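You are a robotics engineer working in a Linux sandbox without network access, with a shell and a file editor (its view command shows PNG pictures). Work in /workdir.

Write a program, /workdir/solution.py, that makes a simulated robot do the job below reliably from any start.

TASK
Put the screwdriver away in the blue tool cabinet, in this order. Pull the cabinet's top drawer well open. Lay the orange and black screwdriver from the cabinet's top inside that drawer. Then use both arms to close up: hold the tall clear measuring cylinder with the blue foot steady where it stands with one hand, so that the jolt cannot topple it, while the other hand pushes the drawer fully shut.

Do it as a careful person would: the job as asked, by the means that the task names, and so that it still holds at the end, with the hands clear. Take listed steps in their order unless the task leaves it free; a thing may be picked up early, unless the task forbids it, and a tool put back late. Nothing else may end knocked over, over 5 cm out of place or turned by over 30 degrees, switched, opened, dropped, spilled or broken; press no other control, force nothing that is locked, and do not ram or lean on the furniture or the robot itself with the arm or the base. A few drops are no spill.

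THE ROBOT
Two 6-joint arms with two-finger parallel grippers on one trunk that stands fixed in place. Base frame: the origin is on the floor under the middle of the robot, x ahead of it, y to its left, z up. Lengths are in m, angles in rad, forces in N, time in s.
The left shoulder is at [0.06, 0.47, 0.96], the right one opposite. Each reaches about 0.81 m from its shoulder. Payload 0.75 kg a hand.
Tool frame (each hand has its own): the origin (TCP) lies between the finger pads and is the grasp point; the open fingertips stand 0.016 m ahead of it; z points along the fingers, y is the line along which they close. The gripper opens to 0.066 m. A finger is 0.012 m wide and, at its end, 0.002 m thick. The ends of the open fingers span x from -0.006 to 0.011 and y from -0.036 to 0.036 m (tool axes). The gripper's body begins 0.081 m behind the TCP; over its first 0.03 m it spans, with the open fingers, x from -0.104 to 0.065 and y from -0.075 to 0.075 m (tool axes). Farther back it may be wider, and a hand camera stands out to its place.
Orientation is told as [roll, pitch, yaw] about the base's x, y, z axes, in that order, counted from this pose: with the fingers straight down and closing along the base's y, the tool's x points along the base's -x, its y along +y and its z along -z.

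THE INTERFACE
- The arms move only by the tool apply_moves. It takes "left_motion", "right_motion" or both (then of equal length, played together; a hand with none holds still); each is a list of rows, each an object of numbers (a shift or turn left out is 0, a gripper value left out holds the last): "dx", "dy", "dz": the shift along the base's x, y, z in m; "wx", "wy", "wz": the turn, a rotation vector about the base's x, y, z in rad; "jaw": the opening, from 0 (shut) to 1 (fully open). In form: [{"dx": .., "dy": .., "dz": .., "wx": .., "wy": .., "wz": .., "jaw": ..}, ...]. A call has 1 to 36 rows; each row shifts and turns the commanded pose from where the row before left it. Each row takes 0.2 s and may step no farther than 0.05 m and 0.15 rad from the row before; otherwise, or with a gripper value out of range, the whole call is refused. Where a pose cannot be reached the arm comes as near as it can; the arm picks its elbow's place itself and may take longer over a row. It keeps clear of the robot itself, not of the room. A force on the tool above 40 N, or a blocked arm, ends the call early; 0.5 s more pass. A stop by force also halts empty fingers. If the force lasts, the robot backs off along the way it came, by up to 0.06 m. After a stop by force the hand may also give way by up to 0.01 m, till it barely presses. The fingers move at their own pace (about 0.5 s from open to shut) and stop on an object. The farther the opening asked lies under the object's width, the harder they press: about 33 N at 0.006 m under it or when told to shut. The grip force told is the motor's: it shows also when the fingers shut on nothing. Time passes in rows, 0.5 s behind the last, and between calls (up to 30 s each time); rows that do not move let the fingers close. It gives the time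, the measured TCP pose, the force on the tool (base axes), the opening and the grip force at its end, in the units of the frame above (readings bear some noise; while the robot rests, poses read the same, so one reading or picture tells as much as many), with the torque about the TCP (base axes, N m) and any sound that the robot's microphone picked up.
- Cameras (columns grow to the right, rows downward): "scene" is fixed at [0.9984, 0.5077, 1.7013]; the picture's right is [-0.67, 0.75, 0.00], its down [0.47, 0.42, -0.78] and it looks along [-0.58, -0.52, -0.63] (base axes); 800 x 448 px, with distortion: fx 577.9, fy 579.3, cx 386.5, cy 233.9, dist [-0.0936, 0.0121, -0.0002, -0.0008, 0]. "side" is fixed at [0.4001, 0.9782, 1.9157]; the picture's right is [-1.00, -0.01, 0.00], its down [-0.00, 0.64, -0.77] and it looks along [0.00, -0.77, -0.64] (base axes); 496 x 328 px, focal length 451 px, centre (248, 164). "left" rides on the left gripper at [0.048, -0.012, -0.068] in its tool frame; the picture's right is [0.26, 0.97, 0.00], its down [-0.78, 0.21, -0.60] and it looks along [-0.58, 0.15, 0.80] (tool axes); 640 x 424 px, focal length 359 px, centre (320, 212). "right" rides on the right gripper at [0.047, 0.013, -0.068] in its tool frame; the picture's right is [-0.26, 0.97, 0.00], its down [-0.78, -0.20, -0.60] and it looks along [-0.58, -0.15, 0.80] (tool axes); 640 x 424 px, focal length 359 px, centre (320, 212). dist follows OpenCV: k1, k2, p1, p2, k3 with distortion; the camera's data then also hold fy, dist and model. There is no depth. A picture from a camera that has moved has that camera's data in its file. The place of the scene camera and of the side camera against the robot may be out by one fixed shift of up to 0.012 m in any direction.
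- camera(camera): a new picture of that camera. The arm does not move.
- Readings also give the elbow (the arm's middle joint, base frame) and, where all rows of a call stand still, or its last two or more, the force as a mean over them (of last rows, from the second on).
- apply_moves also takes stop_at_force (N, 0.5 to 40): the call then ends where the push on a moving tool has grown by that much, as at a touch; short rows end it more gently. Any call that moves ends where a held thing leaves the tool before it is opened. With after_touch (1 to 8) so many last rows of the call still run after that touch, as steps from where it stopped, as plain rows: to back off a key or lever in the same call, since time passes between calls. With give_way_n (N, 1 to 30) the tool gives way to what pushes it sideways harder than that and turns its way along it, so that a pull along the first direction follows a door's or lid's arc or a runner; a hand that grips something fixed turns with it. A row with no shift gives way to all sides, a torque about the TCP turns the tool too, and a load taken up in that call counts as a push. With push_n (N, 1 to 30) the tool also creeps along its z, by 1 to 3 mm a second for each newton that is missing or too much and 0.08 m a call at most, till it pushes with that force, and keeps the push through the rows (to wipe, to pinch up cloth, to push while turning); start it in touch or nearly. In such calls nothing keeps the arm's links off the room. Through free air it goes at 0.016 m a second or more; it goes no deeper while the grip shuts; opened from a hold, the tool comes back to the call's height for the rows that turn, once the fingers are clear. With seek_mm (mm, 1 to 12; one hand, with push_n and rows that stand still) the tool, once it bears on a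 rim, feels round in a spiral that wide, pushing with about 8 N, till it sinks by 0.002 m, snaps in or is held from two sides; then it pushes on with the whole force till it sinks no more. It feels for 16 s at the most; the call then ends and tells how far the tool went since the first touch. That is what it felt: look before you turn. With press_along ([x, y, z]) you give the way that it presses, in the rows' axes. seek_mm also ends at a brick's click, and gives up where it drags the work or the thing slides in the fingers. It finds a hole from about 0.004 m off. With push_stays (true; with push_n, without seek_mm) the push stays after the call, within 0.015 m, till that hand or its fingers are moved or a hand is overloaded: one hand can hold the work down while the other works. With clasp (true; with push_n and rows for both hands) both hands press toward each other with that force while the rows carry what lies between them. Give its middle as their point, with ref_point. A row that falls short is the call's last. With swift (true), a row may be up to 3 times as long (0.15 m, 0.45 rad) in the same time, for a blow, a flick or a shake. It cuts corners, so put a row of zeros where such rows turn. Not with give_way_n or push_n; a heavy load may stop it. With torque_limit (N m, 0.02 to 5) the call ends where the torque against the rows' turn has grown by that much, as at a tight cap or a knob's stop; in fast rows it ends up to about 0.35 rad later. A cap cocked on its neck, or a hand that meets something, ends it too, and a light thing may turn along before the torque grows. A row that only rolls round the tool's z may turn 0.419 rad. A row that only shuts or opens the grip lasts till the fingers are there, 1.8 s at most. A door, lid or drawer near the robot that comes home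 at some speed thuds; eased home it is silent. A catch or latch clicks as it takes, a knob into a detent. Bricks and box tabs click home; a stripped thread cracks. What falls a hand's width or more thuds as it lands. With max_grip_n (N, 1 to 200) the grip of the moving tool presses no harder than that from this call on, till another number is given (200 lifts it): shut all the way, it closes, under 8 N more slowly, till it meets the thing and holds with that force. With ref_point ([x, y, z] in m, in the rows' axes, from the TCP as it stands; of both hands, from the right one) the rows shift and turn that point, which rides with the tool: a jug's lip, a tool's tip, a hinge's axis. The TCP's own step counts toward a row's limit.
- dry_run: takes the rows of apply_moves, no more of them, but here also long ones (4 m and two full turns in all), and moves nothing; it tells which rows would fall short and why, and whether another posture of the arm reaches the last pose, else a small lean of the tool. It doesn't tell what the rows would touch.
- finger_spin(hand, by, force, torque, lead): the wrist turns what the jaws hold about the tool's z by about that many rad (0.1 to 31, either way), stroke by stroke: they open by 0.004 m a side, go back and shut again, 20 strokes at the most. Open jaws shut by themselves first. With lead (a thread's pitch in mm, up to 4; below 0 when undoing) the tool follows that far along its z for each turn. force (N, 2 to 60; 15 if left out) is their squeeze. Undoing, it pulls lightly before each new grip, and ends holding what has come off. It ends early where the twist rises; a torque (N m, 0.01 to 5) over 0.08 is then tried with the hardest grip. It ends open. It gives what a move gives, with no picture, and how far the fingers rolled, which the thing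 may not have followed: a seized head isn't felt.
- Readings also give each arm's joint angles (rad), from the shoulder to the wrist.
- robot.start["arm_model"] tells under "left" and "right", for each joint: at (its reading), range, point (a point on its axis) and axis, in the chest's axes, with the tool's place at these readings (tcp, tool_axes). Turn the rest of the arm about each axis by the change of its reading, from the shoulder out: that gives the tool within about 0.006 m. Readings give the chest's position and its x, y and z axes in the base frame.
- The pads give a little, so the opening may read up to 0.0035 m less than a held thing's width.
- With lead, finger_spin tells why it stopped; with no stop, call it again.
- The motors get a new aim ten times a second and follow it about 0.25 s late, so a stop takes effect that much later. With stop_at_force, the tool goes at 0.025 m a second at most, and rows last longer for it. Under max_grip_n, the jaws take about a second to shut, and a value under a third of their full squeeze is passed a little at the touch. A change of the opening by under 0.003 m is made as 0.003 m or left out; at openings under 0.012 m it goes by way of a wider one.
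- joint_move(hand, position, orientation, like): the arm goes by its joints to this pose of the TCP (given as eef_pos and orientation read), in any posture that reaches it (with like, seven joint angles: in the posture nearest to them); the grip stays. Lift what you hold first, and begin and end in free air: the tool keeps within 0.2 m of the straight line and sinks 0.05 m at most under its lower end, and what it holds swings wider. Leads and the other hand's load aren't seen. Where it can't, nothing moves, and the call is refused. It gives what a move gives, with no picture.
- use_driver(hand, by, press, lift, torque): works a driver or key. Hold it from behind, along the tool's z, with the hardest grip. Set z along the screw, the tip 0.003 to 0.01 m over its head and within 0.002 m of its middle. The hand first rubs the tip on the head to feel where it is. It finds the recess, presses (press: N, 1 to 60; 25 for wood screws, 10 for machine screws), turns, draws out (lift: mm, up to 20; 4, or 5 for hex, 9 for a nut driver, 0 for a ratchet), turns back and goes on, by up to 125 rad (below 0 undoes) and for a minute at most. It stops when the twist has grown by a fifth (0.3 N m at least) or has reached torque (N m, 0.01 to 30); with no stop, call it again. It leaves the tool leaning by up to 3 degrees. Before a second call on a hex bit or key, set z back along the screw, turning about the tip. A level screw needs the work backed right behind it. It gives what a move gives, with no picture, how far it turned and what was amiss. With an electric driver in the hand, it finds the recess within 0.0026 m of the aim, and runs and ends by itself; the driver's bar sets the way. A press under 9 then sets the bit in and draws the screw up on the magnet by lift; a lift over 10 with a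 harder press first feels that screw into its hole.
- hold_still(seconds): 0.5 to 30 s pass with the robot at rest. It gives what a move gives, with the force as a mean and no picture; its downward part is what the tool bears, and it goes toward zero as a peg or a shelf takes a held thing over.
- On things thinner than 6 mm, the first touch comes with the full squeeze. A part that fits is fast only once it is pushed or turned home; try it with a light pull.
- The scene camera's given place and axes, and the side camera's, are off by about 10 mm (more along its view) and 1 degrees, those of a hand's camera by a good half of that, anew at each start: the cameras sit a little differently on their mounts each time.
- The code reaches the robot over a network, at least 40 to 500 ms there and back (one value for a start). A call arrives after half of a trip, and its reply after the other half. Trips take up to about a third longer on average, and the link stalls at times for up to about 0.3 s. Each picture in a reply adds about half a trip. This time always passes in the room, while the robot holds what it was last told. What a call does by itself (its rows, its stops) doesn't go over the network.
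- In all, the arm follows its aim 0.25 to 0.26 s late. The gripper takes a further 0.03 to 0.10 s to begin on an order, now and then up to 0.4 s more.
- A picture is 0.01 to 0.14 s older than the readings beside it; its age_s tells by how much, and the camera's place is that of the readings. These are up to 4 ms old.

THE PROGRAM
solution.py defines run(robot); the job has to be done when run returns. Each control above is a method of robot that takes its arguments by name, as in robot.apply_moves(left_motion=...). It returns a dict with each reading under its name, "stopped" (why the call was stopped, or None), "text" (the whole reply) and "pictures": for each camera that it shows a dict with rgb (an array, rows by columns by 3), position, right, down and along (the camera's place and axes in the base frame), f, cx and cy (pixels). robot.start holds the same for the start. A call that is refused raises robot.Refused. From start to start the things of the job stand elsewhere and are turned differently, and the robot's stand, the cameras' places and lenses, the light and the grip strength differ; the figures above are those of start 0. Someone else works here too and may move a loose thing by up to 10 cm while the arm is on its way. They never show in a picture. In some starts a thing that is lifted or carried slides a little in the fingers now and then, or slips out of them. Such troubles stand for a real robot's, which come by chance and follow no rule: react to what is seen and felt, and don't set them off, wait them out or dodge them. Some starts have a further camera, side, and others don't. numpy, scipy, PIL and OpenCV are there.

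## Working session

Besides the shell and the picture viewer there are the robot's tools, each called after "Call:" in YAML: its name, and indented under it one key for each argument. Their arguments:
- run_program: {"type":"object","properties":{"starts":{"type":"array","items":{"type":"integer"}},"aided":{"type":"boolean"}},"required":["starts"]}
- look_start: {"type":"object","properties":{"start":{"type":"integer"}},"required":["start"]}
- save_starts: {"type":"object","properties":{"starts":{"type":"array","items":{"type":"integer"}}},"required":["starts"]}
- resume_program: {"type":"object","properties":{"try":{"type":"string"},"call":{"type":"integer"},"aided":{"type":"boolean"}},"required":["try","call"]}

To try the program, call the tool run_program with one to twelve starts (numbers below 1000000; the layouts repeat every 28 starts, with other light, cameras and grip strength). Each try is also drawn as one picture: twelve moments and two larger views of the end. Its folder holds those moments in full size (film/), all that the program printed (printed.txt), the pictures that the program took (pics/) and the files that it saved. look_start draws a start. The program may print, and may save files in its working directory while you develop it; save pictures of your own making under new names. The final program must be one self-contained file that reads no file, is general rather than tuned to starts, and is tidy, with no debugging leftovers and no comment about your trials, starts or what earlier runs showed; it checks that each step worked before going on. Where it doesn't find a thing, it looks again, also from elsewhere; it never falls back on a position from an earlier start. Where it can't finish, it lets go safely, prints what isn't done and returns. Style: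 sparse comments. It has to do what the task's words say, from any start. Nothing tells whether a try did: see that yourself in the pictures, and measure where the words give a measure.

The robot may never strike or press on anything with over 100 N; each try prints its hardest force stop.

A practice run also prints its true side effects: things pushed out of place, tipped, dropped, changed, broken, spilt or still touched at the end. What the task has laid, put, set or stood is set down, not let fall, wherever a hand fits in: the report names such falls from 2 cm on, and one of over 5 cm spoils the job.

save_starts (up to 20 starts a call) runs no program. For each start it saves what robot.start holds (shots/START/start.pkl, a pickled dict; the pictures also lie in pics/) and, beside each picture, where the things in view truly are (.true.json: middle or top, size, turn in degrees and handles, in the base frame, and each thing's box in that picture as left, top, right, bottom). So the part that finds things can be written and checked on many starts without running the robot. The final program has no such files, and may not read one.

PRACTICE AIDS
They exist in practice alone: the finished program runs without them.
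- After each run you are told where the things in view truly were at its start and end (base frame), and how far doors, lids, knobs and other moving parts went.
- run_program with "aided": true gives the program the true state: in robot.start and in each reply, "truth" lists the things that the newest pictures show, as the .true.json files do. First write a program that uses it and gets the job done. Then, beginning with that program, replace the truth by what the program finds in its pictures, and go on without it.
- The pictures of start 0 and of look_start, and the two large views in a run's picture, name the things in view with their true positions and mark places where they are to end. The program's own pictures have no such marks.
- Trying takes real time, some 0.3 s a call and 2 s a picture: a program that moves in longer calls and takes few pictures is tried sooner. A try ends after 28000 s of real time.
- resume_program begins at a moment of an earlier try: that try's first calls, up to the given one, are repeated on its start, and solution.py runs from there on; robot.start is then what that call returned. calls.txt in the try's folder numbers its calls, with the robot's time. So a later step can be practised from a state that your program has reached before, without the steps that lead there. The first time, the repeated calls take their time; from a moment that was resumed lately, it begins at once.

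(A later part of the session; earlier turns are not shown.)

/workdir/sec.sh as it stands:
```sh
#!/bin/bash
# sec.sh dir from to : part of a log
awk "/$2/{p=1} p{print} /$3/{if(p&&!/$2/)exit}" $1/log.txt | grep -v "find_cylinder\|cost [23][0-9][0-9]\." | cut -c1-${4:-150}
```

Call:
run_program:
  starts: [136,149,150,152,154,166]

```text
start 136: the program ran to its end; ended at 162 s after 122 calls; force stops 0; side effects: none; picture: runs/015_start136/film.png
truly, at the start (base frame, m): top tool cabinet drawer middle [0.708, -0.072, 0.872], slid to 0.0 (shut 0.0, open 0.375); cross screwdriver middle [0.624, -0.042, 0.975], turned -148.0 degrees; 250 ml measuring cylinder middle [0.613, -0.244, 1.09], turned 90.0 degrees
truly, at the end (base frame, m): top tool cabinet drawer middle [0.708, -0.072, 0.872], slid to -0.0 (shut 0.0, open 0.375); cross screwdriver middle [0.619, -0.198, 0.864], turned 180.0 degrees; 250 ml measuring cylinder middle [0.613, -0.246, 1.09], turned 90.0 degrees
truly, parts that move: top tool cabinet drawer slides from 0 (shut) to 375 (open) mm: 0 at the start, 0 to 308.3 on the way, -0 at the end; second tool cabinet drawer slides from 0 (shut) to 375 (open) mm: 0 at the start, 0 to 0 on the way, 0 at the end; third tool cabinet drawer slides from 0 (shut) to 375 (open) mm: 0 at the start, 0 to 0 on the way, 0 at the end; fourth tool cabinet drawer slides from 0 (shut) to 375 (open) mm: 0 at the start, 0 to 0 on the way, 0 at the end
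Done: the screwdriver lies in the shut top drawer, and the cylinder stands.

start 149: the program ran to its end; ended at 147 s after 115 calls; force stops 0; side effects: none; picture: runs/015_start149/film.png
truly, at the start (base frame, m): top tool cabinet drawer middle [0.708, -0.001, 0.872], slid to 0.0 (shut 0.0, open 0.375); cross screwdriver middle [0.612, 0.03, 0.975], turned -140.0 degrees; 250 ml measuring cylinder middle [0.59, -0.146, 1.09], turned 133.0 degrees
truly, at the end (base frame, m): top tool cabinet drawer middle [0.708, -0.001, 0.872], slid to -0.0 (shut 0.0, open 0.375); cross screwdriver middle [0.683, -0.04, 0.865], turned -133.0 degrees; 250 ml measuring cylinder middle [0.59, -0.146, 1.09], turned 133.0 degrees
truly, parts that move: top tool cabinet drawer slides from 0 (shut) to 375 (open) mm: 0 at the start, 0 to 307.8 on the way, -0 at the end; second tool cabinet drawer slides from 0 (shut) to 375 (open) mm: 0 at the start, 0 to 0 on the way, 0 at the end; third tool cabinet drawer slides from 0 (shut) to 375 (open) mm: 0 at the start, 0 to 0 on the way, 0 at the end; fourth tool cabinet drawer slides from 0 (shut) to 375 (open) mm: 0 at the start, 0 to 0 on the way, 0 at the end
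Done: the screwdriver lies in the shut top drawer, and the cylinder stands.

start 150: the program ran to its end; ended at 213 s after 118 calls; force stops 0; side effects: none; picture: runs/015_start150/film.png
truly, at the start (base frame, m): top tool cabinet drawer middle [0.708, -0.142, 0.872], slid to 0.0 (shut 0.0, open 0.375); cross screwdriver middle [0.699, -0.146, 0.975], turned 89.0 degrees; 250 ml measuring cylinder middle [0.545, -0.339, 1.09], turned 4.0 degrees
truly, at the end (base frame, m): top tool cabinet drawer middle [0.708, -0.142, 0.872], slid to -0.0 (shut 0.0, open 0.375); cross screwdriver middle [0.62, -0.259, 0.867], turned 74.0 degrees; 250 ml measuring cylinder middle [0.544, -0.335, 1.09], turned 4.0 degrees
truly, parts that move: top tool cabinet drawer slides from 0 (shut) to 375 (open) mm: 0 at the start, 0 to 305.2 on the way, -0 at the end; second tool cabinet drawer slides from 0 (shut) to 375 (open) mm: 0 at the start, 0 to 0 on the way, 0 at the end; third tool cabinet drawer slides from 0 (shut) to 375 (open) mm: 0 at the start, 0 to 0 on the way, 0 at the end; fourth tool cabinet drawer slides from 0 (shut) to 375 (open) mm: 0 at the start, 0 to 0 on the way, 0 at the end
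Done: the screwdriver lies in the shut top drawer, and the cylinder stands.

start 152: the program ran to its end; ended at 244 s after 213 calls; force stops 2, the hardest at 40 N; side effects: none; picture: runs/015_start152/film.png
truly, at the start (base frame, m): top tool cabinet drawer middle [0.637, -0.001, 0.872], slid to 0.0 (shut 0.0, open 0.375); cross screwdriver middle [0.617, -0.116, 0.975], turned 130.0 degrees; 250 ml measuring cylinder middle [0.537, -0.294, 1.09], turned 49.0 degrees
truly, at the end (base frame, m): top tool cabinet drawer middle [0.637, -0.001, 0.872], slid to -0.0 (shut 0.0, open 0.375); cross screwdriver middle [0.517, -0.153, 0.867], turned 160.0 degrees; 250 ml measuring cylinder middle [0.537, -0.295, 1.09], turned 49.0 degrees
truly, parts that move: top tool cabinet drawer slides from 0 (shut) to 375 (open) mm: 0 at the start, 0 to 311.4 on the way, -0 at the end; second tool cabinet drawer slides from 0 (shut) to 375 (open) mm: 0 at the start, 0 to 0 on the way, 0 at the end; third tool cabinet drawer slides from 0 (shut) to 375 (open) mm: 0 at the start, 0 to 0 on the way, 0 at the end; fourth tool cabinet drawer slides from 0 (shut) to 375 (open) mm: 0 at the start, 0 to 0 on the way, 0 at the end
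Done: the screwdriver lies in the shut top drawer, and the cylinder stands.

start 154: the program ran to its end; ended at 170 s after 116 calls; force stops 0; side effects: none; picture: runs/015_start154/film.png
truly, at the start (base frame, m): top tool cabinet drawer middle [0.708, -0.072, 0.872], slid to 0.0 (shut 0.0, open 0.375); cross screwdriver middle [0.749, -0.207, 0.975], turned 153.0 degrees; 250 ml measuring cylinder middle [0.677, -0.385, 1.09], turned -17.0 degrees
truly, at the end (base frame, m): top tool cabinet drawer middle [0.708, -0.072, 0.872], slid to -0.0 (shut 0.0, open 0.375); cross screwdriver middle [0.632, -0.201, 0.867], turned 170.0 degrees; 250 ml measuring cylinder middle [0.675, -0.389, 1.09], turned -19.0 degrees
truly, parts that move: top tool cabinet drawer slides from 0 (shut) to 375 (open) mm: 0 at the start, 0 to 308.4 on the way, -0 at the end; second tool cabinet drawer slides from 0 (shut) to 375 (open) mm: 0 at the start, 0 to 0 on the way, 0 at the end; third tool cabinet drawer slides from 0 (shut) to 375 (open) mm: 0 at the start, 0 to 0 on the way, 0 at the end; fourth tool cabinet drawer slides from 0 (shut) to 375 (open) mm: 0 at the start, 0 to 0 on the way, 0 at the end
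Done: the screwdriver lies in the shut top drawer, and the cylinder stands.

start 166: the program ran to its end; ended at 76 s after 55 calls; force stops 0; side effects: none; picture: runs/015_start166/film.png
truly, at the start (base frame, m): top tool cabinet drawer middle [0.743, -0.036, 0.872], slid to 0.0 (shut 0.0, open 0.375); cross screwdriver middle [0.651, -0.092, 0.975], turned 116.0 degrees; 250 ml measuring cylinder middle [0.662, -0.277, 1.09], turned -121.0 degrees
truly, at the end (base frame, m): top tool cabinet drawer middle [0.525, 0.182, 0.872], slid to 0.3086 (shut 0.0, open 0.375); cross screwdriver middle [0.733, -0.086, 0.975], turned 112.0 degrees; top tool cabinet drawer inside top [0.589, 0.118, 0.852], turned -135.0 degrees; 250 ml measuring cylinder middle [0.662, -0.277, 1.09], turned -121.0 degrees
truly, parts that move: top tool cabinet drawer slides from 0 (shut) to 375 (open) mm: 0 at the start, 0 to 308.6 on the way, 308.6 at the end; second tool cabinet drawer slides from 0 (shut) to 375 (open) mm: 0 at the start, 0 to 0 on the way, 0 at the end; third tool cabinet drawer slides from 0 (shut) to 375 (open) mm: 0 at the start, 0 to 0 on the way, 0 at the end; fourth tool cabinet drawer slides from 0 (shut) to 375 (open) mm: 0 at the start, 0 to 0 on the way, 0 at the end
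Stopped: neither hand can take the screwdriver. Not done: laying the screwdriver in it; shutting it with the cylinder held; seeing that the cylinder still stands.
```

```bash
cd /workdir && for r in runs/01[0-35]_start*; do echo -n "$r: "; grep find_driver $r/log.txt | grep "z 0.96" | sed 's/.*find_driver//; s/z 0.96.*//' | python3 -c "
import sys,re,math
P=[[float(x) for x in re.findall(r'-?\d+\.?\d*(?:e-?\d+)?',l)] for l in sys.stdin]
out=[]
for a,b in zip(P,P[1:]):
    if math.dist(a[:2],b[:2])>.03: out.append(f'{a} -> d {math.dist(a[:2],b[:2]):.3f} dir {math.degrees(math.atan2(b[1]-a[1],b[0]-a[0])):.0f} turn {b[2]-a[2]:.0f}')
print(out)"; done; ./sec.sh runs/015_start152 '<< open_drawer' '>> close_up' 170 | grep -v " miss \[.*deg\|joint r\|joint l\|error" | head -150
```

```text
runs/010_start0: []
runs/011_start10: []
runs/011_start14: ['[0.798, -0.232, 152.1] -> d 0.085 dir -34 turn 1']
runs/011_start16: []
runs/011_start2: []
runs/011_start26: []
runs/011_start9: []
runs/012_start114: []
runs/012_start115: []
runs/012_start122: []
runs/012_start124: []
runs/012_start127: []
runs/012_start136: []
runs/013_start115: []
runs/013_start127: []
runs/013_start136: ['[0.669, -0.013, -147.9] -> d 0.101 dir 11 turn -0', '[0.756, -0.015, -140.1] -> d 0.197 dir -142 turn 53']
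runs/013_start142: []
runs/015_start136: ['[0.67, -0.013, -147.6] -> d 0.063 dir -35 turn 2']
runs/015_start149: []
runs/015_start150: []
runs/015_start152: ['[0.653, -0.159, 129.3] -> d 0.049 dir 51 turn -2']
runs/015_start154: []
runs/015_start166: ['[0.674, -0.14, 116.6] -> d 0.079 dir 2 turn -5']
<< open_drawer None
    find_driver [ 0.653 -0.157] yaw 130.7 z 0.96 m 1.43
    plan_lay right cost 1.1 [ 0.069  0.135  3.07  -0.268] tcp [0.357 0.068 0.872]
>> approach_driver
 40 t  56.3 apply r n 3 [0.3296, -0.2635, 1.2706] F [3.2, 1.3, 2.1] w 0.066 0.1 
 42 t  58.9 apply r n 1 [0.5664, -0.1237, 1.0573] F [22.0, 23.2, 6.7] w 0.066 0.0 
    find_driver [ 0.653 -0.159] yaw 129.3 z 0.96 m 2.33
 46 t  62.1 apply r n 7 [0.6095, -0.1395, 1.0154] F [-20.8, -18.5, -5.4] w 0.066 0.0 
    find_driver [ 0.684 -0.121] yaw 127.4 z 0.96 m 2.58
 50 t  65.1 apply r n 7 [0.5739, -0.1527, 1.0899] F [4.6, 4.4, -5.0] w 0.066 0.1 
<< approach_driver None
    find_driver [ 0.684 -0.121] yaw 127.3 z 0.96 m 2.78
    plan_lay right cost 1.2 [ 0.071  0.155 -3.36  -0.291] tcp [0.288 0.07  0.867]
    plan_lay right cost 1.2 [ 0.072  0.153 -3.346 -0.285] tcp [0.288 0.072 0.868]
>> approach_driver
 54 t  69.0 apply r n 3 [0.5729, -0.1531, 1.0943] F [23.6, 23.4, 10.2] w 0.042 0.1 
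 56 t  71.3 apply r n 1 [0.5777, -0.1075, 1.0525] F [21.0, 14.6, 4.5] w 0.042 0.1 
    find_driver [ 0.683 -0.122] yaw 126.8 z 0.96 m 2.44
 60 t  74.2 apply r n 6 [0.6136, -0.0855, 1.0149] F [-20.8, -14.9, -5.3] w 0.042 0.1 
    find_driver [ 0.684 -0.122] yaw 126.2 z 0.96 m 2.42
 64 t  75.9 apply r n 1 [0.6146, -0.0811, 1.0153] F [-15.6, -10.7, -2.3] w 0.042 0.0 
<< approach_driver right cost 4.0 [ 0.075  0.046 -0.79   0.     0.005  0.036] tcp [ 0.637 -0.064  0.974]
    plan_lay right cost 1.2 [ 0.071  0.155 -3.36  -0.291] tcp [0.288 0.07  0.868]
>> pick_driver
 65 t  78.0 apply r n 7 [0.6355, -0.0682, 0.9854] F [-25.5, -17.8, -3.3] w 0.042 0.0 
 66 t  79.4 apply r n 4 [0.6353, -0.0687, 0.985] F [11.7, 9.4, 18.9] w 0.0411 0.0 
        sink from 16.8 to 16.6
 67 t  80.2 apply r n 8 [0.6349, -0.0689, 0.983] F [5.3, 4.5, 2.4] w 0.0341 0.0 STOP stopped in row 1 (right hand): the force on the tool passed its limit at 40 N (the re
 68 t  81.8 apply r n 3 [0.6357, -0.0682, 0.9847] F [-9.7, -6.9, -4.0] w 0.0396 0.0 
 69 t  82.8 apply r n 2 [0.636, -0.0679, 0.9933] F [-17.6, -12.3, -5.5] w 0.04 0.1 
 70 t  84.4 apply r n 4 [0.636, -0.0678, 0.9937] F [-12.1, -7.6, -2.6] w 0.0 21.7 
 71 t  87.5 apply r n 6 [0.6356, -0.0676, 0.9912] F [11.0, 9.7, 3.5] w 0.042 0.0 
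 72 t  89.4 apply r n 6 [0.6247, -0.0746, 1.0263] F [4.0, 2.8, -6.8] w 0.042 0.0 
 73 t  90.3 apply r n 2 [0.6203, -0.0769, 1.0471] F [1.2, 1.1, -7.8] w 0.042 0.0 
<< pick_driver False
    find_driver [ 0.684 -0.121] yaw 127.1 z 0.96 m 2.03
    plan_lay right cost 1.2 [ 0.071  0.158 -3.37  -0.274] tcp [0.286 0.069 0.868]
    plan_lay right cost 1.2 [ 0.073  0.152 -3.347 -0.282] tcp [0.288 0.073 0.868]
>> approach_driver
 77 t  94.3 apply r n 3 [0.6206, -0.0767, 1.0506] F [4.1, 3.9, -4.5] w 0.042 0.1 
 79 t  96.5 apply r n 1 [0.5768, -0.1065, 1.0521] F [17.7, 11.2, 2.7] w 0.042 0.1 
    find_driver [ 0.683 -0.122] yaw 126.8 z 0.96 m 2.40
 83 t  99.4 apply r n 6 [0.6129, -0.0837, 1.0166] F [-20.9, -15.0, -6.0] w 0.042 0.1 
    find_driver [ 0.683 -0.122] yaw 126.5 z 0.96 m 2.46
 87 t 101.2 apply r n 1 [0.615, -0.0838, 1.0131] F [-21.9, -15.8, -5.0] w 0.042 0.1 
<< approach_driver right cost 4.0 [ 0.075  0.035 -0.791  0.     0.005  0.035] tcp [ 0.636 -0.063  0.974]
    plan_lay right cost 1.2 [ 0.071  0.159 -3.381 -0.277] tcp [0.286 0.069 0.868]
>> pick_driver
 88 t 103.3 apply r n 7 [0.6326, -0.0642, 0.9857] F [-27.3, -18.5, -2.2] w 0.042 0.1 
 89 t 104.7 apply r n 4 [0.634, -0.0638, 0.9851] F [-7.3, -5.7, 11.0] w 0.0418 0.0 
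        sink from 18.1 to 17.6
 90 t 105.5 apply r n 8 [0.6338, -0.0634, 0.9829] F [4.0, 4.1, -0.4] w 0.0348 0.1 STOP stopped in row 1 (right hand): the force on the tool passed its limit at 40 N (the 
 91 t 107.3 apply r n 3 [0.6346, -0.0627, 0.9851] F [-11.0, -6.9, -3.9] w 0.0405 0.0 
 92 t 108.3 apply r n 2 [0.6348, -0.0623, 0.9945] F [-19.4, -13.0, -6.1] w 0.0407 0.1 
 93 t 109.9 apply r n 4 [0.6356, -0.0621, 0.9953] F [-6.2, -4.4, -1.4] w 0.0 21.5 
 94 t 112.1 apply r n 6 [0.6353, -0.0623, 0.9926] F [14.9, 11.3, 5.0] w 0.0407 0.0 
 95 t 114.0 apply r n 6 [0.6236, -0.0709, 1.0315] F [21.3, 13.9, 0.7] w 0.0407 0.0 
 96 t 115.0 apply r n 2 [0.6186, -0.0744, 1.0464] F [0.9, 1.3, -7.6] w 0.0407 0.1 
<< pick_driver False
    find_driver [ 0.683 -0.122] yaw 126.8 z 0.96 m 2.03
    plan_lay right cost 1.2 [ 0.072  0.151  2.943 -0.298] tcp [0.289 0.072 0.868]
    plan_lay right cost 1.2 [ 0.072  0.153 -3.343 -0.286] tcp [0.288 0.072 0.867]
>> approach_driver
100 t 119.1 apply r n 3 [0.6185, -0.0744, 1.0497] F [4.2, 2.8, -5.6] w 0.0407 0.0 
102 t 121.2 apply r n 1 [0.5774, -0.1062, 1.0532] F [20.2, 15.0, 4.5] w 0.0407 0.0 
    find_driver [ 0.683 -0.122] yaw 126.8 z 0.96 m 2.45
106 t 123.8 apply r n 6 [0.6144, -0.0826, 1.018] F [-21.1, -13.6, -5.3] w 0.0407 0.0 
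    find_driver [ 0.684 -0.122] yaw 126.5 z 0.96 m 2.44
110 t 125.4 apply r n 1 [0.6153, -0.0856, 1.0135] F [-6.0, -2.9, 0.5] w 0.0407 0.1 
<< approach_driver right cost 4.0 [ 0.075  0.015 -0.787  0.     0.004  0.036] tcp [ 0.636 -0.064  0.974]
    plan_lay right cost 1.2 [ 0.071  0.158  2.906 -0.287] tcp [0.286 0.07  0.867]
>> pick_driver
111 t 127.5 apply r n 7 [0.6383, -0.0722, 0.9851] F [-25.7, -16.8, -4.0] w 0.0407 0.2 
112 t 128.9 apply r n 4 [0.6388, -0.0723, 0.9845] F [-7.7, -6.8, 12.5] w 0.0403 0.0 
        sink from 18.4 to 16.5
113 t 131.1 apply r n 8 [0.6388, -0.0716, 0.9737] F [2.7, 1.7, 8.0] w 0.0051 28.0 
114 t 132.7 apply r n 5 [0.5886, -0.1095, 1.0011] F [19.7, 14.6, 1.4] w 0.0051 28.1 
        carry miss [-0.3 -2.8 -7.7] dq [ 0.001  0.004  0.013 -0.022 -0.002  0.023] q [ 0.61  0.55  1.15 -0.04  0.7  -1.59]
<< pick_driver True
>> lay_driver
115 t 134.7 apply r n 5 [0.5423, -0.062, 1.0271] F [6.2, 5.7, -5.6] w 0.0051 28.2 
        carry miss [-0.6  5.2  3.4] dq [ 0.004  0.008 -0.021  0.012  0.008 -0.016] q [ 0.7   0.51  1.12  0.01  0.77 -1.65]
116 t 137.8 apply r n13 [0.343, 0.0044, 1.0412] F [2.1, 1.8, -9.3] w 0.0051 27.9 
        carry miss [-0.2 -0.3 -0.3] dq [ 0.004  0.003 -0.004 -0.012  0.007  0.005] q [ 1.06  0.42  1.1  -0.07  1.23 -1.78]
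117 t 139.8 apply r n 6 [0.2669, 0.0172, 1.0109] F [-0.2, -0.6, 3.9] w 0.0051 27.7 
        carry miss [-1.3 -4.1 -5.1] dq [-0.005 -0.009  0.03   0.011 -0.01   0.001] q [ 1.15  0.42  1.17  0.05  1.28 -1.78]
118 t 141.4 apply r n 5 [0.2886, 0.0615, 0.9538] F [-8.3, -20.4, -3.7] w 0.0051 28.2 
        carry miss [3.3 3.7 6.7] dq [-0.001  0.005 -0.027 -0.006  0.006 -0.008] q [ 1.15  0.62  1.04  0.04  1.2  -1.79]
119 t 143.0 apply r n 5 [0.2852, 0.0644, 0.8763] F [1.6, 2.0, 4.6] w 0.0051 27.8 
        carry miss [-3.6 -2.  -3.4] dq [ 0.002 -0.006  0.022  0.008 -0.012 -0.001] q [ 1.16  0.7   1.16  0.05  1.02 -1.79]
120 t 144.4 apply r n 4 [0.2841, 0.0635, 0.8656] F [-8.3, -20.3, 4.9] w 0.0051 28.5 
        sink from 17.6 to 6.8
121 t 147.4 apply r n 6 [0.2844, 0.0654, 0.8673] F [4.7, 11.1, 2.2] w 0.0277 0.0 
122 t 149.6 apply r n 8 [0.2851, 0.0624, 0.922] F [1.8, 4.6, -6.4] w 0.0282 0.1 
123 t 151.2 apply r n 5 [0.2859, 0.0604, 1.0189] F [-10.1, -23.4, -8.5] w 0.0282 0.1 
<< lay_driver True
    find_driver [0.35  0.048] yaw 162.6 z 0.852 m 2.43
>> close_up
```

```bash
cd /workdir; ls; wc -l src/*; cat build.sh; cat src/a_geom.py src/b_view.py
```

```text
build.sh
dev.py
exp
fitcab.py
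fitfing.py
fixedcams.pkl
handviews.pkl
lags.py
mont.py
mounts.pkl
peek.py
pics
reach.py
runs
sec.sh
shots
slope.py
solution.py
src
start0
tab.py
testalign.py
testfind.py
testfixed.py
testplan.py
  107 src/a_geom.py
   84 src/b_view.py
  254 src/c_cab.py
  141 src/d_find.py
  214 src/e_arm.py
  239 src/f_plan.py
  374 src/g_job.py
   77 src/z_dev.py
 1490 total
#!/bin/bash
cd /workdir
if [ "$1" = final ]; then cat src/[a-g]_*.py > solution.py; else cat src/[a-g]_*.py src/z_dev.py $2 > solution.py; fi
python3 -c "import solution" && wc -l solution.py
"""Put the screwdriver into the cabinet's top drawer, then shut it while holding the cylinder."""
import contextlib
import copy
import math
from collections import namedtuple

import cv2
import numpy as np
from scipy.optimize import least_squares
from scipy.spatial.transform import Rotation

UP = np.array([0.0, 0.0, 1.0])
DOWN = np.diag([-1.0, 1.0, -1.0])
DEG = math.pi / 180


class Trouble(Exception):
    """A step that cannot be finished."""


# ---------------------------------------------------------------- geometry

def unit(v):
    v = np.asarray(v, float)
    return v / np.linalg.norm(v, axis=-1, keepdims=True)


def wrap(angle):
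    return (angle + math.pi) % (2 * math.pi) - math.pi


def excess(value):
    return np.maximum(value, 0)


def level(angle):
    return np.stack([np.cos(angle), np.sin(angle), np.zeros_like(angle)], -1)


def bearing(v):
    return np.arctan2(v[..., 1], v[..., 0])


def about(i, j, angle):
    """Rotation matrices that turn axis i toward axis j."""
    matrix = np.zeros(np.shape(angle) + (3, 3)) + np.eye(3)
    matrix[..., i, i] = matrix[..., j, j] = np.cos(angle)
    matrix[..., j, i], matrix[..., i, j] = np.sin(angle), -np.sin(angle)
    return matrix


def rot_x(angle):
    return about(1, 2, angle)


def rot_y(angle):
    return about(2, 0, angle)


def rot_z(angle):
    return about(0, 1, angle)


def inverted(axes):
    return np.swapaxes(axes, -1, -2)


def apply(axes, vectors):
    return (axes @ vectors[..., None])[..., 0]


def turn(vector):
    return cv2.Rodrigues(np.asarray(vector, float))[0]


def turn_between(a, b):
    return Rotation.from_matrix(b @ a.T).as_rotvec()


def aim(heading, dip, roll=0.0):
    """Tool axes for fingers that point `dip` under the horizon."""
    return rot_z(heading) @ rot_y(math.pi / 2 + dip) @ rot_z(roll)


def line(a, b, count):
    return np.linspace(np.asarray(a, float), np.asarray(b, float), count)


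def slopes(function, x):
    return np.stack([function(x + step) - function(x) for step in 1e-5 * np.eye(len(x))], 1) / 1e-5


def whitener(doubt):
    """The matrix that turns errors of this covariance into standard deviations."""
    return np.linalg.inv(np.linalg.cholesky(doubt))


def optimise(cost, low, high, seed=None):
    """The cheapest parameters between the bounds, and their cost; with a seed, only near that."""
    random, low, high = np.random.default_rng(0), np.array(low, float), np.array(high, float)
    samples = random.uniform(low, high, (4000, len(low))) if seed is None else np.array([seed])
    for spread in ((0.15, 0.1, 0.07, 0.045, 0.03) if seed is None else ()) + (0.015, 0.015, 0.006):
        best = samples[np.argsort(cost(samples))[:15]]
        others = random.choice(best, 500) + random.normal(size=(500, len(low))) * spread * (high - low)
        samples = np.vstack([best, others.clip(low, high)])
    costs = cost(samples)
    return samples[np.argmin(costs)], costs.min()

# ---------------------------------------------------------------- pictures

class View:
    """A picture with its camera; `axes` has the rows right, down, along."""

    def __init__(self, picture):
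        self.rgb = np.asarray(picture['rgb'])[..., :3].astype(np.float32)
        self.place = np.array(picture['position'], float)
        self.axes = Rotation.from_matrix([picture[k] for k in ('right', 'down', 'along')]).as_matrix()
        self.focal = np.array([picture['f'], picture.get('fy', picture['f'])], float)
        self.centre = np.array([picture['cx'], picture['cy']], float) - 0.5
        self.dist = np.array(picture.get('dist', np.zeros(5)), float)
        self.pivot = self.place.copy()
        self.error, self.weight = np.zeros(6), 1.0
        self.doubt = np.diag([0.012] * 3 + [1.0 * DEG] * 3) ** 2
        self.free = np.ones(self.rgb.shape[:2], np.float32)
        r, g, b = cv2.split(cv2.GaussianBlur(self.rgb, (0, 0), 0.8))
        self.light = np.log(r + g + b + 15)
        self.blue = (b - r) / (b + r + 16)
        self.orange = (r - g) / (r + g + 16) * np.interp(r, (190, 230), (1, 2.5)).astype(np.float32)  # glare pales it

    def pixels(self, q):
        """Pixels of points given in the camera's axes; far outside for those it cannot see."""
        depth = np.maximum(q[..., 2], 1e-4)
        x, y = q[..., 0] / depth, q[..., 1] / depth
        k1, k2, p1, p2, k3 = self.dist
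        r2 = np.minimum(x * x + y * y, 2.0)
        gain = 1 + r2 * (k1 + r2 * (k2 + r2 * k3))
        x, y = (x * gain + 2 * p1 * x * y + p2 * (r2 + 2 * x * x),
                y * gain + 2 * p2 * x * y + p1 * (r2 + 2 * y * y))
        return np.clip(np.stack([x, y], -1) * self.focal + self.centre, -9000, 9000)

    def pose(self, error=None):
        """The camera's place and axes after a shift and a turn about the pivot."""
        error = self.error if error is None else error
        swing = turn(error[3:])
        return self.pivot + error[:3] + swing @ (self.place - self.pivot), self.axes @ swing.T

    def project(self, points, error=None):
        place, axes = self.pose(error)
        return self.pixels((np.asarray(points) - place) @ axes.T)

    def on_plane(self, pixels, height):
        flat = (np.asarray(pixels, float).reshape(-1, 1, 2) - self.centre) / self.focal
        flat = cv2.undistortPoints(flat, np.eye(3), self.dist).reshape(-1, 2)
        place, axes = self.pose()
        rays = np.c_[flat, np.ones(len(flat))] @ axes
        return place + rays * ((height - place[2]) / np.minimum(rays[:, 2], -1e-3))[:, None]

    def sees(self, points):
        return sample(self.free, self.project(points)) > 0.5


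def sample(image, pixels):
    """Image values at any array of pixels; 0 outside."""
    flat = np.asarray(pixels, np.float32).reshape(-1, 2)
    padded = np.zeros((len(flat) // 1024 + 1, 1024, 2), np.float32)
    padded.reshape(-1, 2)[:len(flat)] = flat
    values = cv2.remap(image, padded, None, cv2.INTER_LINEAR, borderValue=0)
    return values.reshape(-1)[:len(flat)].reshape(np.shape(pixels)[:-1])


def find_steps(image, free, pixels, normals, reach):
    """Along each normal, the offset and height of the strongest rise in the image."""
    offsets = np.arange(-reach - 2, reach + 2.1, 0.5)
    spots = pixels[:, None] + offsets[:, None] * normals[:, None]
    values, usable = sample(image, spots), sample(free, spots) > 0.99
    rise = (values[:, 6:] - values[:, :-6]) * (usable[:, 6:] & usable[:, :-6])
    offsets = offsets[3:-3]
    best = np.argmax((rise * (1 - 0.4 * (offsets / reach) ** 2))[:, 1:-1], axis=1) + 1
    before, peak, after = (rise[np.arange(len(rise)), best + k] for k in (-1, 0, 1))
    fine = np.clip((after - before) / np.maximum(2 * (2 * peak - before - after), 1e-6), -1, 1)
    return offsets[best] + 0.5 * fine, peak * (np.minimum(before, after) > 0)


def edge_normals(project, points, tangents, outward):
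    """Pixels of edge points, and picture normals that point to the side `outward` leads to."""
    pixels = project(points)
    along = project(points + 1e-3 * tangents) - pixels + 1e-9
    normals = unit(along[:, ::-1] * [1, -1])
    side = np.sum((project(points + 1e-3 * outward) - pixels) * normals, axis=1)
    return pixels, normals * np.where(side < 0, -1, 1)[:, None]
```

```bash
cd /workdir; cat src/e_arm.py
```

```text
# ---------------------------------------------------------------- the arms
# Joints: waist, shoulder, elbow, forearm roll, wrist pitch, hand roll. The pitch's sign is the wrist's `branch`.

UPPER_ARM, FOREARM, HAND, KINK, FULL_JAW = 0.3058, 0.300, 0.1997, 0.1962, 0.066
LOWEST = np.array([-2.9, -1.7, 0.45, -2.95, -1.75, -2.95])
HIGHEST = np.array([2.9, 1.17, 3.0, 2.95, 2.1, 2.95])
BENT = 0.54  # with the wrist farther out, the joints' friction can read as the force at which the robot stops
OFFSET_SPREAD = np.r_[np.array([1.2, 0.8, 0.8, 3.0, 1.6, 2.2]) * DEG, [0.0025] * 3]
PLAY = np.diag([0.0018] * 3 + [0.4 * DEG] * 3) ** 2

# Balls (x, y, z, radius) in tool axes that cover a shut finger and the rest of a hand.
FINGER = np.array([[-0.001, 0.001, 0.015, 0.001], [0.009, 0.001, 0.015, 0.001], [0.002, 0.004, 0.001, 0.007],
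                   [0.001, 0.008, -0.018, 0.013], [-0.001, 0.014, -0.048, 0.021]])
PALM = np.array([[0.052, 0, -0.072, 0.018], [0.035, 0, -0.09, 0.02], [-0.082, 0, -0.103, 0.031], [-0.04, 0, -0.1, 0.026],
                 [0.01, 0, -0.125, 0.042], [0, 0, -0.165, 0.038]] + [[0, y, -0.093, 0.024] for y in (-0.056, -0.02, 0.02, 0.056)])
FINGER_BALLS = 2 * len(FINGER)


def joint_lag(q, way):
    """How far the soft joints stand from their aim after moving up (1), down (-1) or not at all (0)."""
    lever = max(UPPER_ARM * math.sin(q[1] + KINK) + FOREARM * math.sin(q[1] + q[2]), 0.15)
    sag = np.array([0, 0.049 * lever + 0.0015, 0.010, 0, 0, 0])
    friction = np.array([0.004, 0.049 * lever - 0.0015, 0.013, 0.008, 0.006, 0.008])
    return sag - 0.9 * way * friction


class Link:
    """The robot with its newest readings."""

    def __init__(self, robot):
        self.robot, self.readings = robot, robot.start
        self.arms = [Arm(self, name) for name in ('left', 'right')]

    def call(self, control, **arguments):
        """False if the call was stopped; that eases both arms' aim."""
        self.readings = getattr(self.robot, control)(**arguments)
        if self.readings['stopped']:
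            for arm in self.arms:
                arm.command = arm.joints - joint_lag(arm.joints, 0)
        return not self.readings['stopped']


class Arm:
    """One arm; its poses are true ones, that is, readings corrected by six joint offsets and a shift."""

    def __init__(self, link, name):
        side = 1 if name == 'left' else -1
        self.link, self.name, self.side = link, name, side
        self.shoulder, self.signs = np.array([0.06, 0.47 * side, 0.96]), np.array([-side, 1, 1, -side, 1, -side])
        self.command = self.joints - joint_lag(self.joints, 0)
        self.offsets, self.certainty = np.zeros(9), np.diag(OFFSET_SPREAD ** -2)
        self.load = np.zeros((0, 4))
        view = View(link.readings['pictures'][name])
        axes = Rotation.from_euler('xyz', self.reading('orientation')).as_matrix() @ DOWN
        self.mount = self.told_mount = ((view.place - self.reading('eef_pos')) @ axes, view.axes @ axes)
        self.palm = PALM.copy()
        self.palm[0, 1] = self.mount[0][1]

    def reading(self, what):
        return self.link.readings[f'{self.name}_{what}']

    @property
    def joints(self):
        return np.delete(self.reading('joint angles'), 2) * self.signs

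    @property
    def width(self):
        return self.reading('width')

    def chain(self, q):
        """Elbow, wrist, TCP and tool axes as the motors would read them."""
        q = np.moveaxis(q, -1, 0)
        upper, fore = (rot_z(q[0]) @ rot_y(q[1] + bend) for bend in (KINK, q[2]))
        axes = fore @ rot_z(q[3]) @ rot_y(q[4]) @ rot_z(q[5])
        elbow = self.shoulder + UPPER_ARM * upper[..., 2]
        wrist = elbow + FOREARM * fore[..., 2]
        return elbow, wrist, wrist + HAND * axes[..., 2], axes

    def pose(self, q=None):
        tcp, axes = self.chain((self.joints if q is None else q) + self.offsets[:6])[2:]
        return tcp + self.offsets[6:], axes

    def error(self, offsets):
        """The shift and turn from the hand's pose as read to the one that these offsets give."""
        (tcp, axes), (true_tcp, true_axes) = self.chain(self.joints)[2:], self.chain(self.joints + offsets[:6])[2:]
        return np.r_[true_tcp + offsets[6:] - tcp, turn_between(axes, true_axes)]

    def doubt(self):
        effect = slopes(self.error, self.offsets)
        return effect @ np.linalg.solve(self.certainty, effect.T) + PLAY

    def learn(self, error, evidence):
        """Renews the offsets by the hand's error as an aligned view of its camera has it."""
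        effect, surprise = slopes(self.error, self.offsets), np.linalg.solve(self.doubt(), error - self.error(self.offsets))
        self.offsets = self.offsets + np.linalg.solve(self.certainty, effect.T @ surprise)
        self.certainty = self.certainty + effect.T @ np.linalg.solve(np.eye(6) + evidence @ PLAY, evidence) @ effect

    def solve(self, tcp, axes, branch, span=math.inf):
        """Joints for a pose, out of range if it is too far; the pose is drawn in till the wrist lies within `span`."""
        wrist = tcp - self.offsets[6:] - HAND * axes[..., 2] - self.shoulder
        out = np.minimum(np.hypot(wrist[..., 0], wrist[..., 1]), np.sqrt(excess(span ** 2 - wrist[..., 2] ** 2)))
        slope, far = np.arctan2(out, wrist[..., 2]), np.hypot(out, wrist[..., 2])
        upper, fore = (slope + way * np.arccos(np.clip((a * a + far * far - b * b) / (2 * a * far), -1, 1))
                       for way, a, b in ((-1, UPPER_ARM, FOREARM), (1, FOREARM, UPPER_ARM)))
        m = inverted(rot_z(bearing(wrist)) @ rot_y(fore)) @ axes
        return np.stack([bearing(wrist), upper - KINK, fore - upper + KINK - 5 * excess(far - UPPER_ARM - FOREARM),
                         np.arctan2(branch * m[..., 1, 2], branch * m[..., 0, 2]),
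                         branch * np.arccos(m[..., 2, 2].clip(-1, 1)),
                         np.arctan2(branch * m[..., 2, 1], -branch * m[..., 2, 0])], -1) - self.offsets[:6]

    def balls(self, q, width):
        """Middles and radii of balls that cover the fingers, the hand, the arm and its load, in that order."""
        elbow, wrist, tcp, axes = self.chain(q + self.offsets[:6])
        fingers = FINGER[:, :3] + np.multiply.outer(width, [0, 0.5, 0])[..., None, :]
        tool = [tcp[..., None, :] + part @ inverted(axes)
                for part in (fingers, fingers * [1, -1, 1], self.palm[:, :3], self.load[:, :3])]
        links = [wrist + share * (elbow - wrist) for share in np.linspace(0, 1, 9)] + [(elbow + self.shoulder) / 2]
        middles = np.concatenate(tool[:3] + [np.stack(links, -2), tool[3]], -2) + self.offsets[6:]
        return middles, np.r_[FINGER[:, 3], FINGER[:, 3], PALM[:, 3], [0.04, 0.04], [0.035] * 7, 0.05, self.load[:, 3]]

    def play(self, rows, **options):
        return all(self.link.call('apply_moves', **{self.name + '_motion': rows[first:first + 36]}, **options)
                   for first in range(0, len(rows), 36))

    def steer(self, commands):
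        """Takes the arm's aim through these joint values, a row or more for each."""
        rows = []
        for command in commands:
            (here, now), (there, then) = self.chain(self.command)[2:], self.chain(command)[2:]
            step, self.command = np.r_[there - here, turn_between(now, then)], command
            count = int(max(np.linalg.norm(step[:3]) / 0.045, np.linalg.norm(step[3:]) / 0.14)) + 1
            rows += [dict(zip(('dx', 'dy', 'dz', 'wx', 'wy', 'wz'), (step / count).tolist()))] * count
        return self.play(rows)

    def relax(self):
        """Puts the aim where the joints' friction bears no load, so that the arm does not creep."""
        self.steer([self.joints - joint_lag(self.joints, np.array([0, 0.2, 0, 0, 0, 0]))])

    def sink(self, height):
        """Lowers the tool to a height by the shoulder alone, leaning it lightly on what lies in the way."""
        tcp = self.pose()[0]
        command = self.joints - joint_lag(self.joints, np.array([0, 1, 0, 0, 0, 0]))
        command[1] += (tcp[2] - height) / math.dist(tcp[:2], self.shoulder[:2])
        self.steer(line(self.command, command, 5)[1:])

    def creep(self, direction, distance):
        """Goes on from a move in the same direction, in tiny steps, till something bears against the tool."""
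        tcp, axes = self.pose(self.command)
        running = np.dot(self.reading('wrist_force'), direction)
        for gone in np.arange(0, distance, 0.0007) + 0.0007:
            moved = self.steer([self.solve(tcp + gone * direction, axes, np.sign(self.command[4]))])
            if not moved or np.dot(self.reading('wrist_force'), direction) < running - 7:
                break

    def follow(self, path, touching=False):
        """Leads the joints along a path, with an aim that makes up for their lag."""
        anchor, way, commands = self.joints, np.zeros(6), []
        lag = anchor - self.command
        for q in path:
            going = abs(q - anchor) > 0.002
            way, anchor = np.where(going, np.sign(q - anchor), way), np.where(going, q, anchor)
            lag = np.where(going, joint_lag(q, way), lag)
            commands.append(anchor - lag)
        finished = self.steer(commands)
        if finished and not touching:
            self.command = np.where(way != 0, self.joints - joint_lag(self.joints, way), self.command)
        return finished

    def glide(self, tcp, axes, pace, touching=False):
        """Moves the tool in a straight line, `pace` metres a row; False if it was stopped."""
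        here, now = self.pose()
        swing = turn_between(now, axes)
        shares = np.linspace(0, 1, int(max(math.dist(here, tcp), np.linalg.norm(swing) / 4) / pace) + 2)[1:, None]
        path = self.solve(here + shares * (tcp - here), Rotation.from_rotvec(shares * swing).as_matrix() @ now,
                          np.sign(self.joints[4]), span=0.603)
        return self.follow(np.unwrap(np.vstack([self.joints, path]), axis=0)[1:], touching)

    def reach(self, tcp, axes, pace, within=0.003, rise=0.004):
        """Glides to a pose in free air and corrects what is left, sideways and in height; False if not close."""
        target = np.array(tcp)
        for _ in range(4):
            self.glide(target, axes, pace)
            miss = self.pose()[0] - tcp
            if math.hypot(*miss[:2]) < within and abs(miss[2]) < rise:
                break
            target[2] = tcp[2] + miss[2] * (abs(miss[2]) < rise)
        return math.hypot(*miss[:2]) < within + 0.005 and abs(miss[2]) < rise + 0.005

    def back_off(self, shift, pace=0.012):
        tcp, axes = self.pose()
        return self.reach(*self.pose(self.solve(tcp + shift, axes, 1, span=0.59)), pace, 0.015, 0.02)

    def swing(self, goal, splits=4):
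        """Goes to a posture by the joints, in shorter stretches if the robot refuses."""
        start = self.joints
        command = goal - joint_lag(goal, np.sign(goal - start) * (abs(goal - start) > 0.02))
        tcp, axes = self.chain(command)[2:]
        try:
            if self.link.call('joint_move', hand=self.name, position=tcp.tolist(),
                              orientation=Rotation.from_matrix(axes @ DOWN).as_euler('xyz').tolist(),
                              like=np.insert(command * self.signs, 2, 0).tolist()):
                self.command = command
        except self.link.robot.Refused:
            if splits:
                self.swing((start + goal) / 2, splits - 1)
                self.swing(goal, splits - 1)
            else:
                self.follow(line(start, goal, 5)[1:])

    def set_jaw(self, width, stages=1, force=200):
        openings = np.linspace(self.width, width, stages + 1)[1:] / FULL_JAW
        self.play([{'jaw': float(np.clip(o, 0, 1))} for o in openings] + [{'dx': 0.0}] * 2, max_grip_n=force)
```

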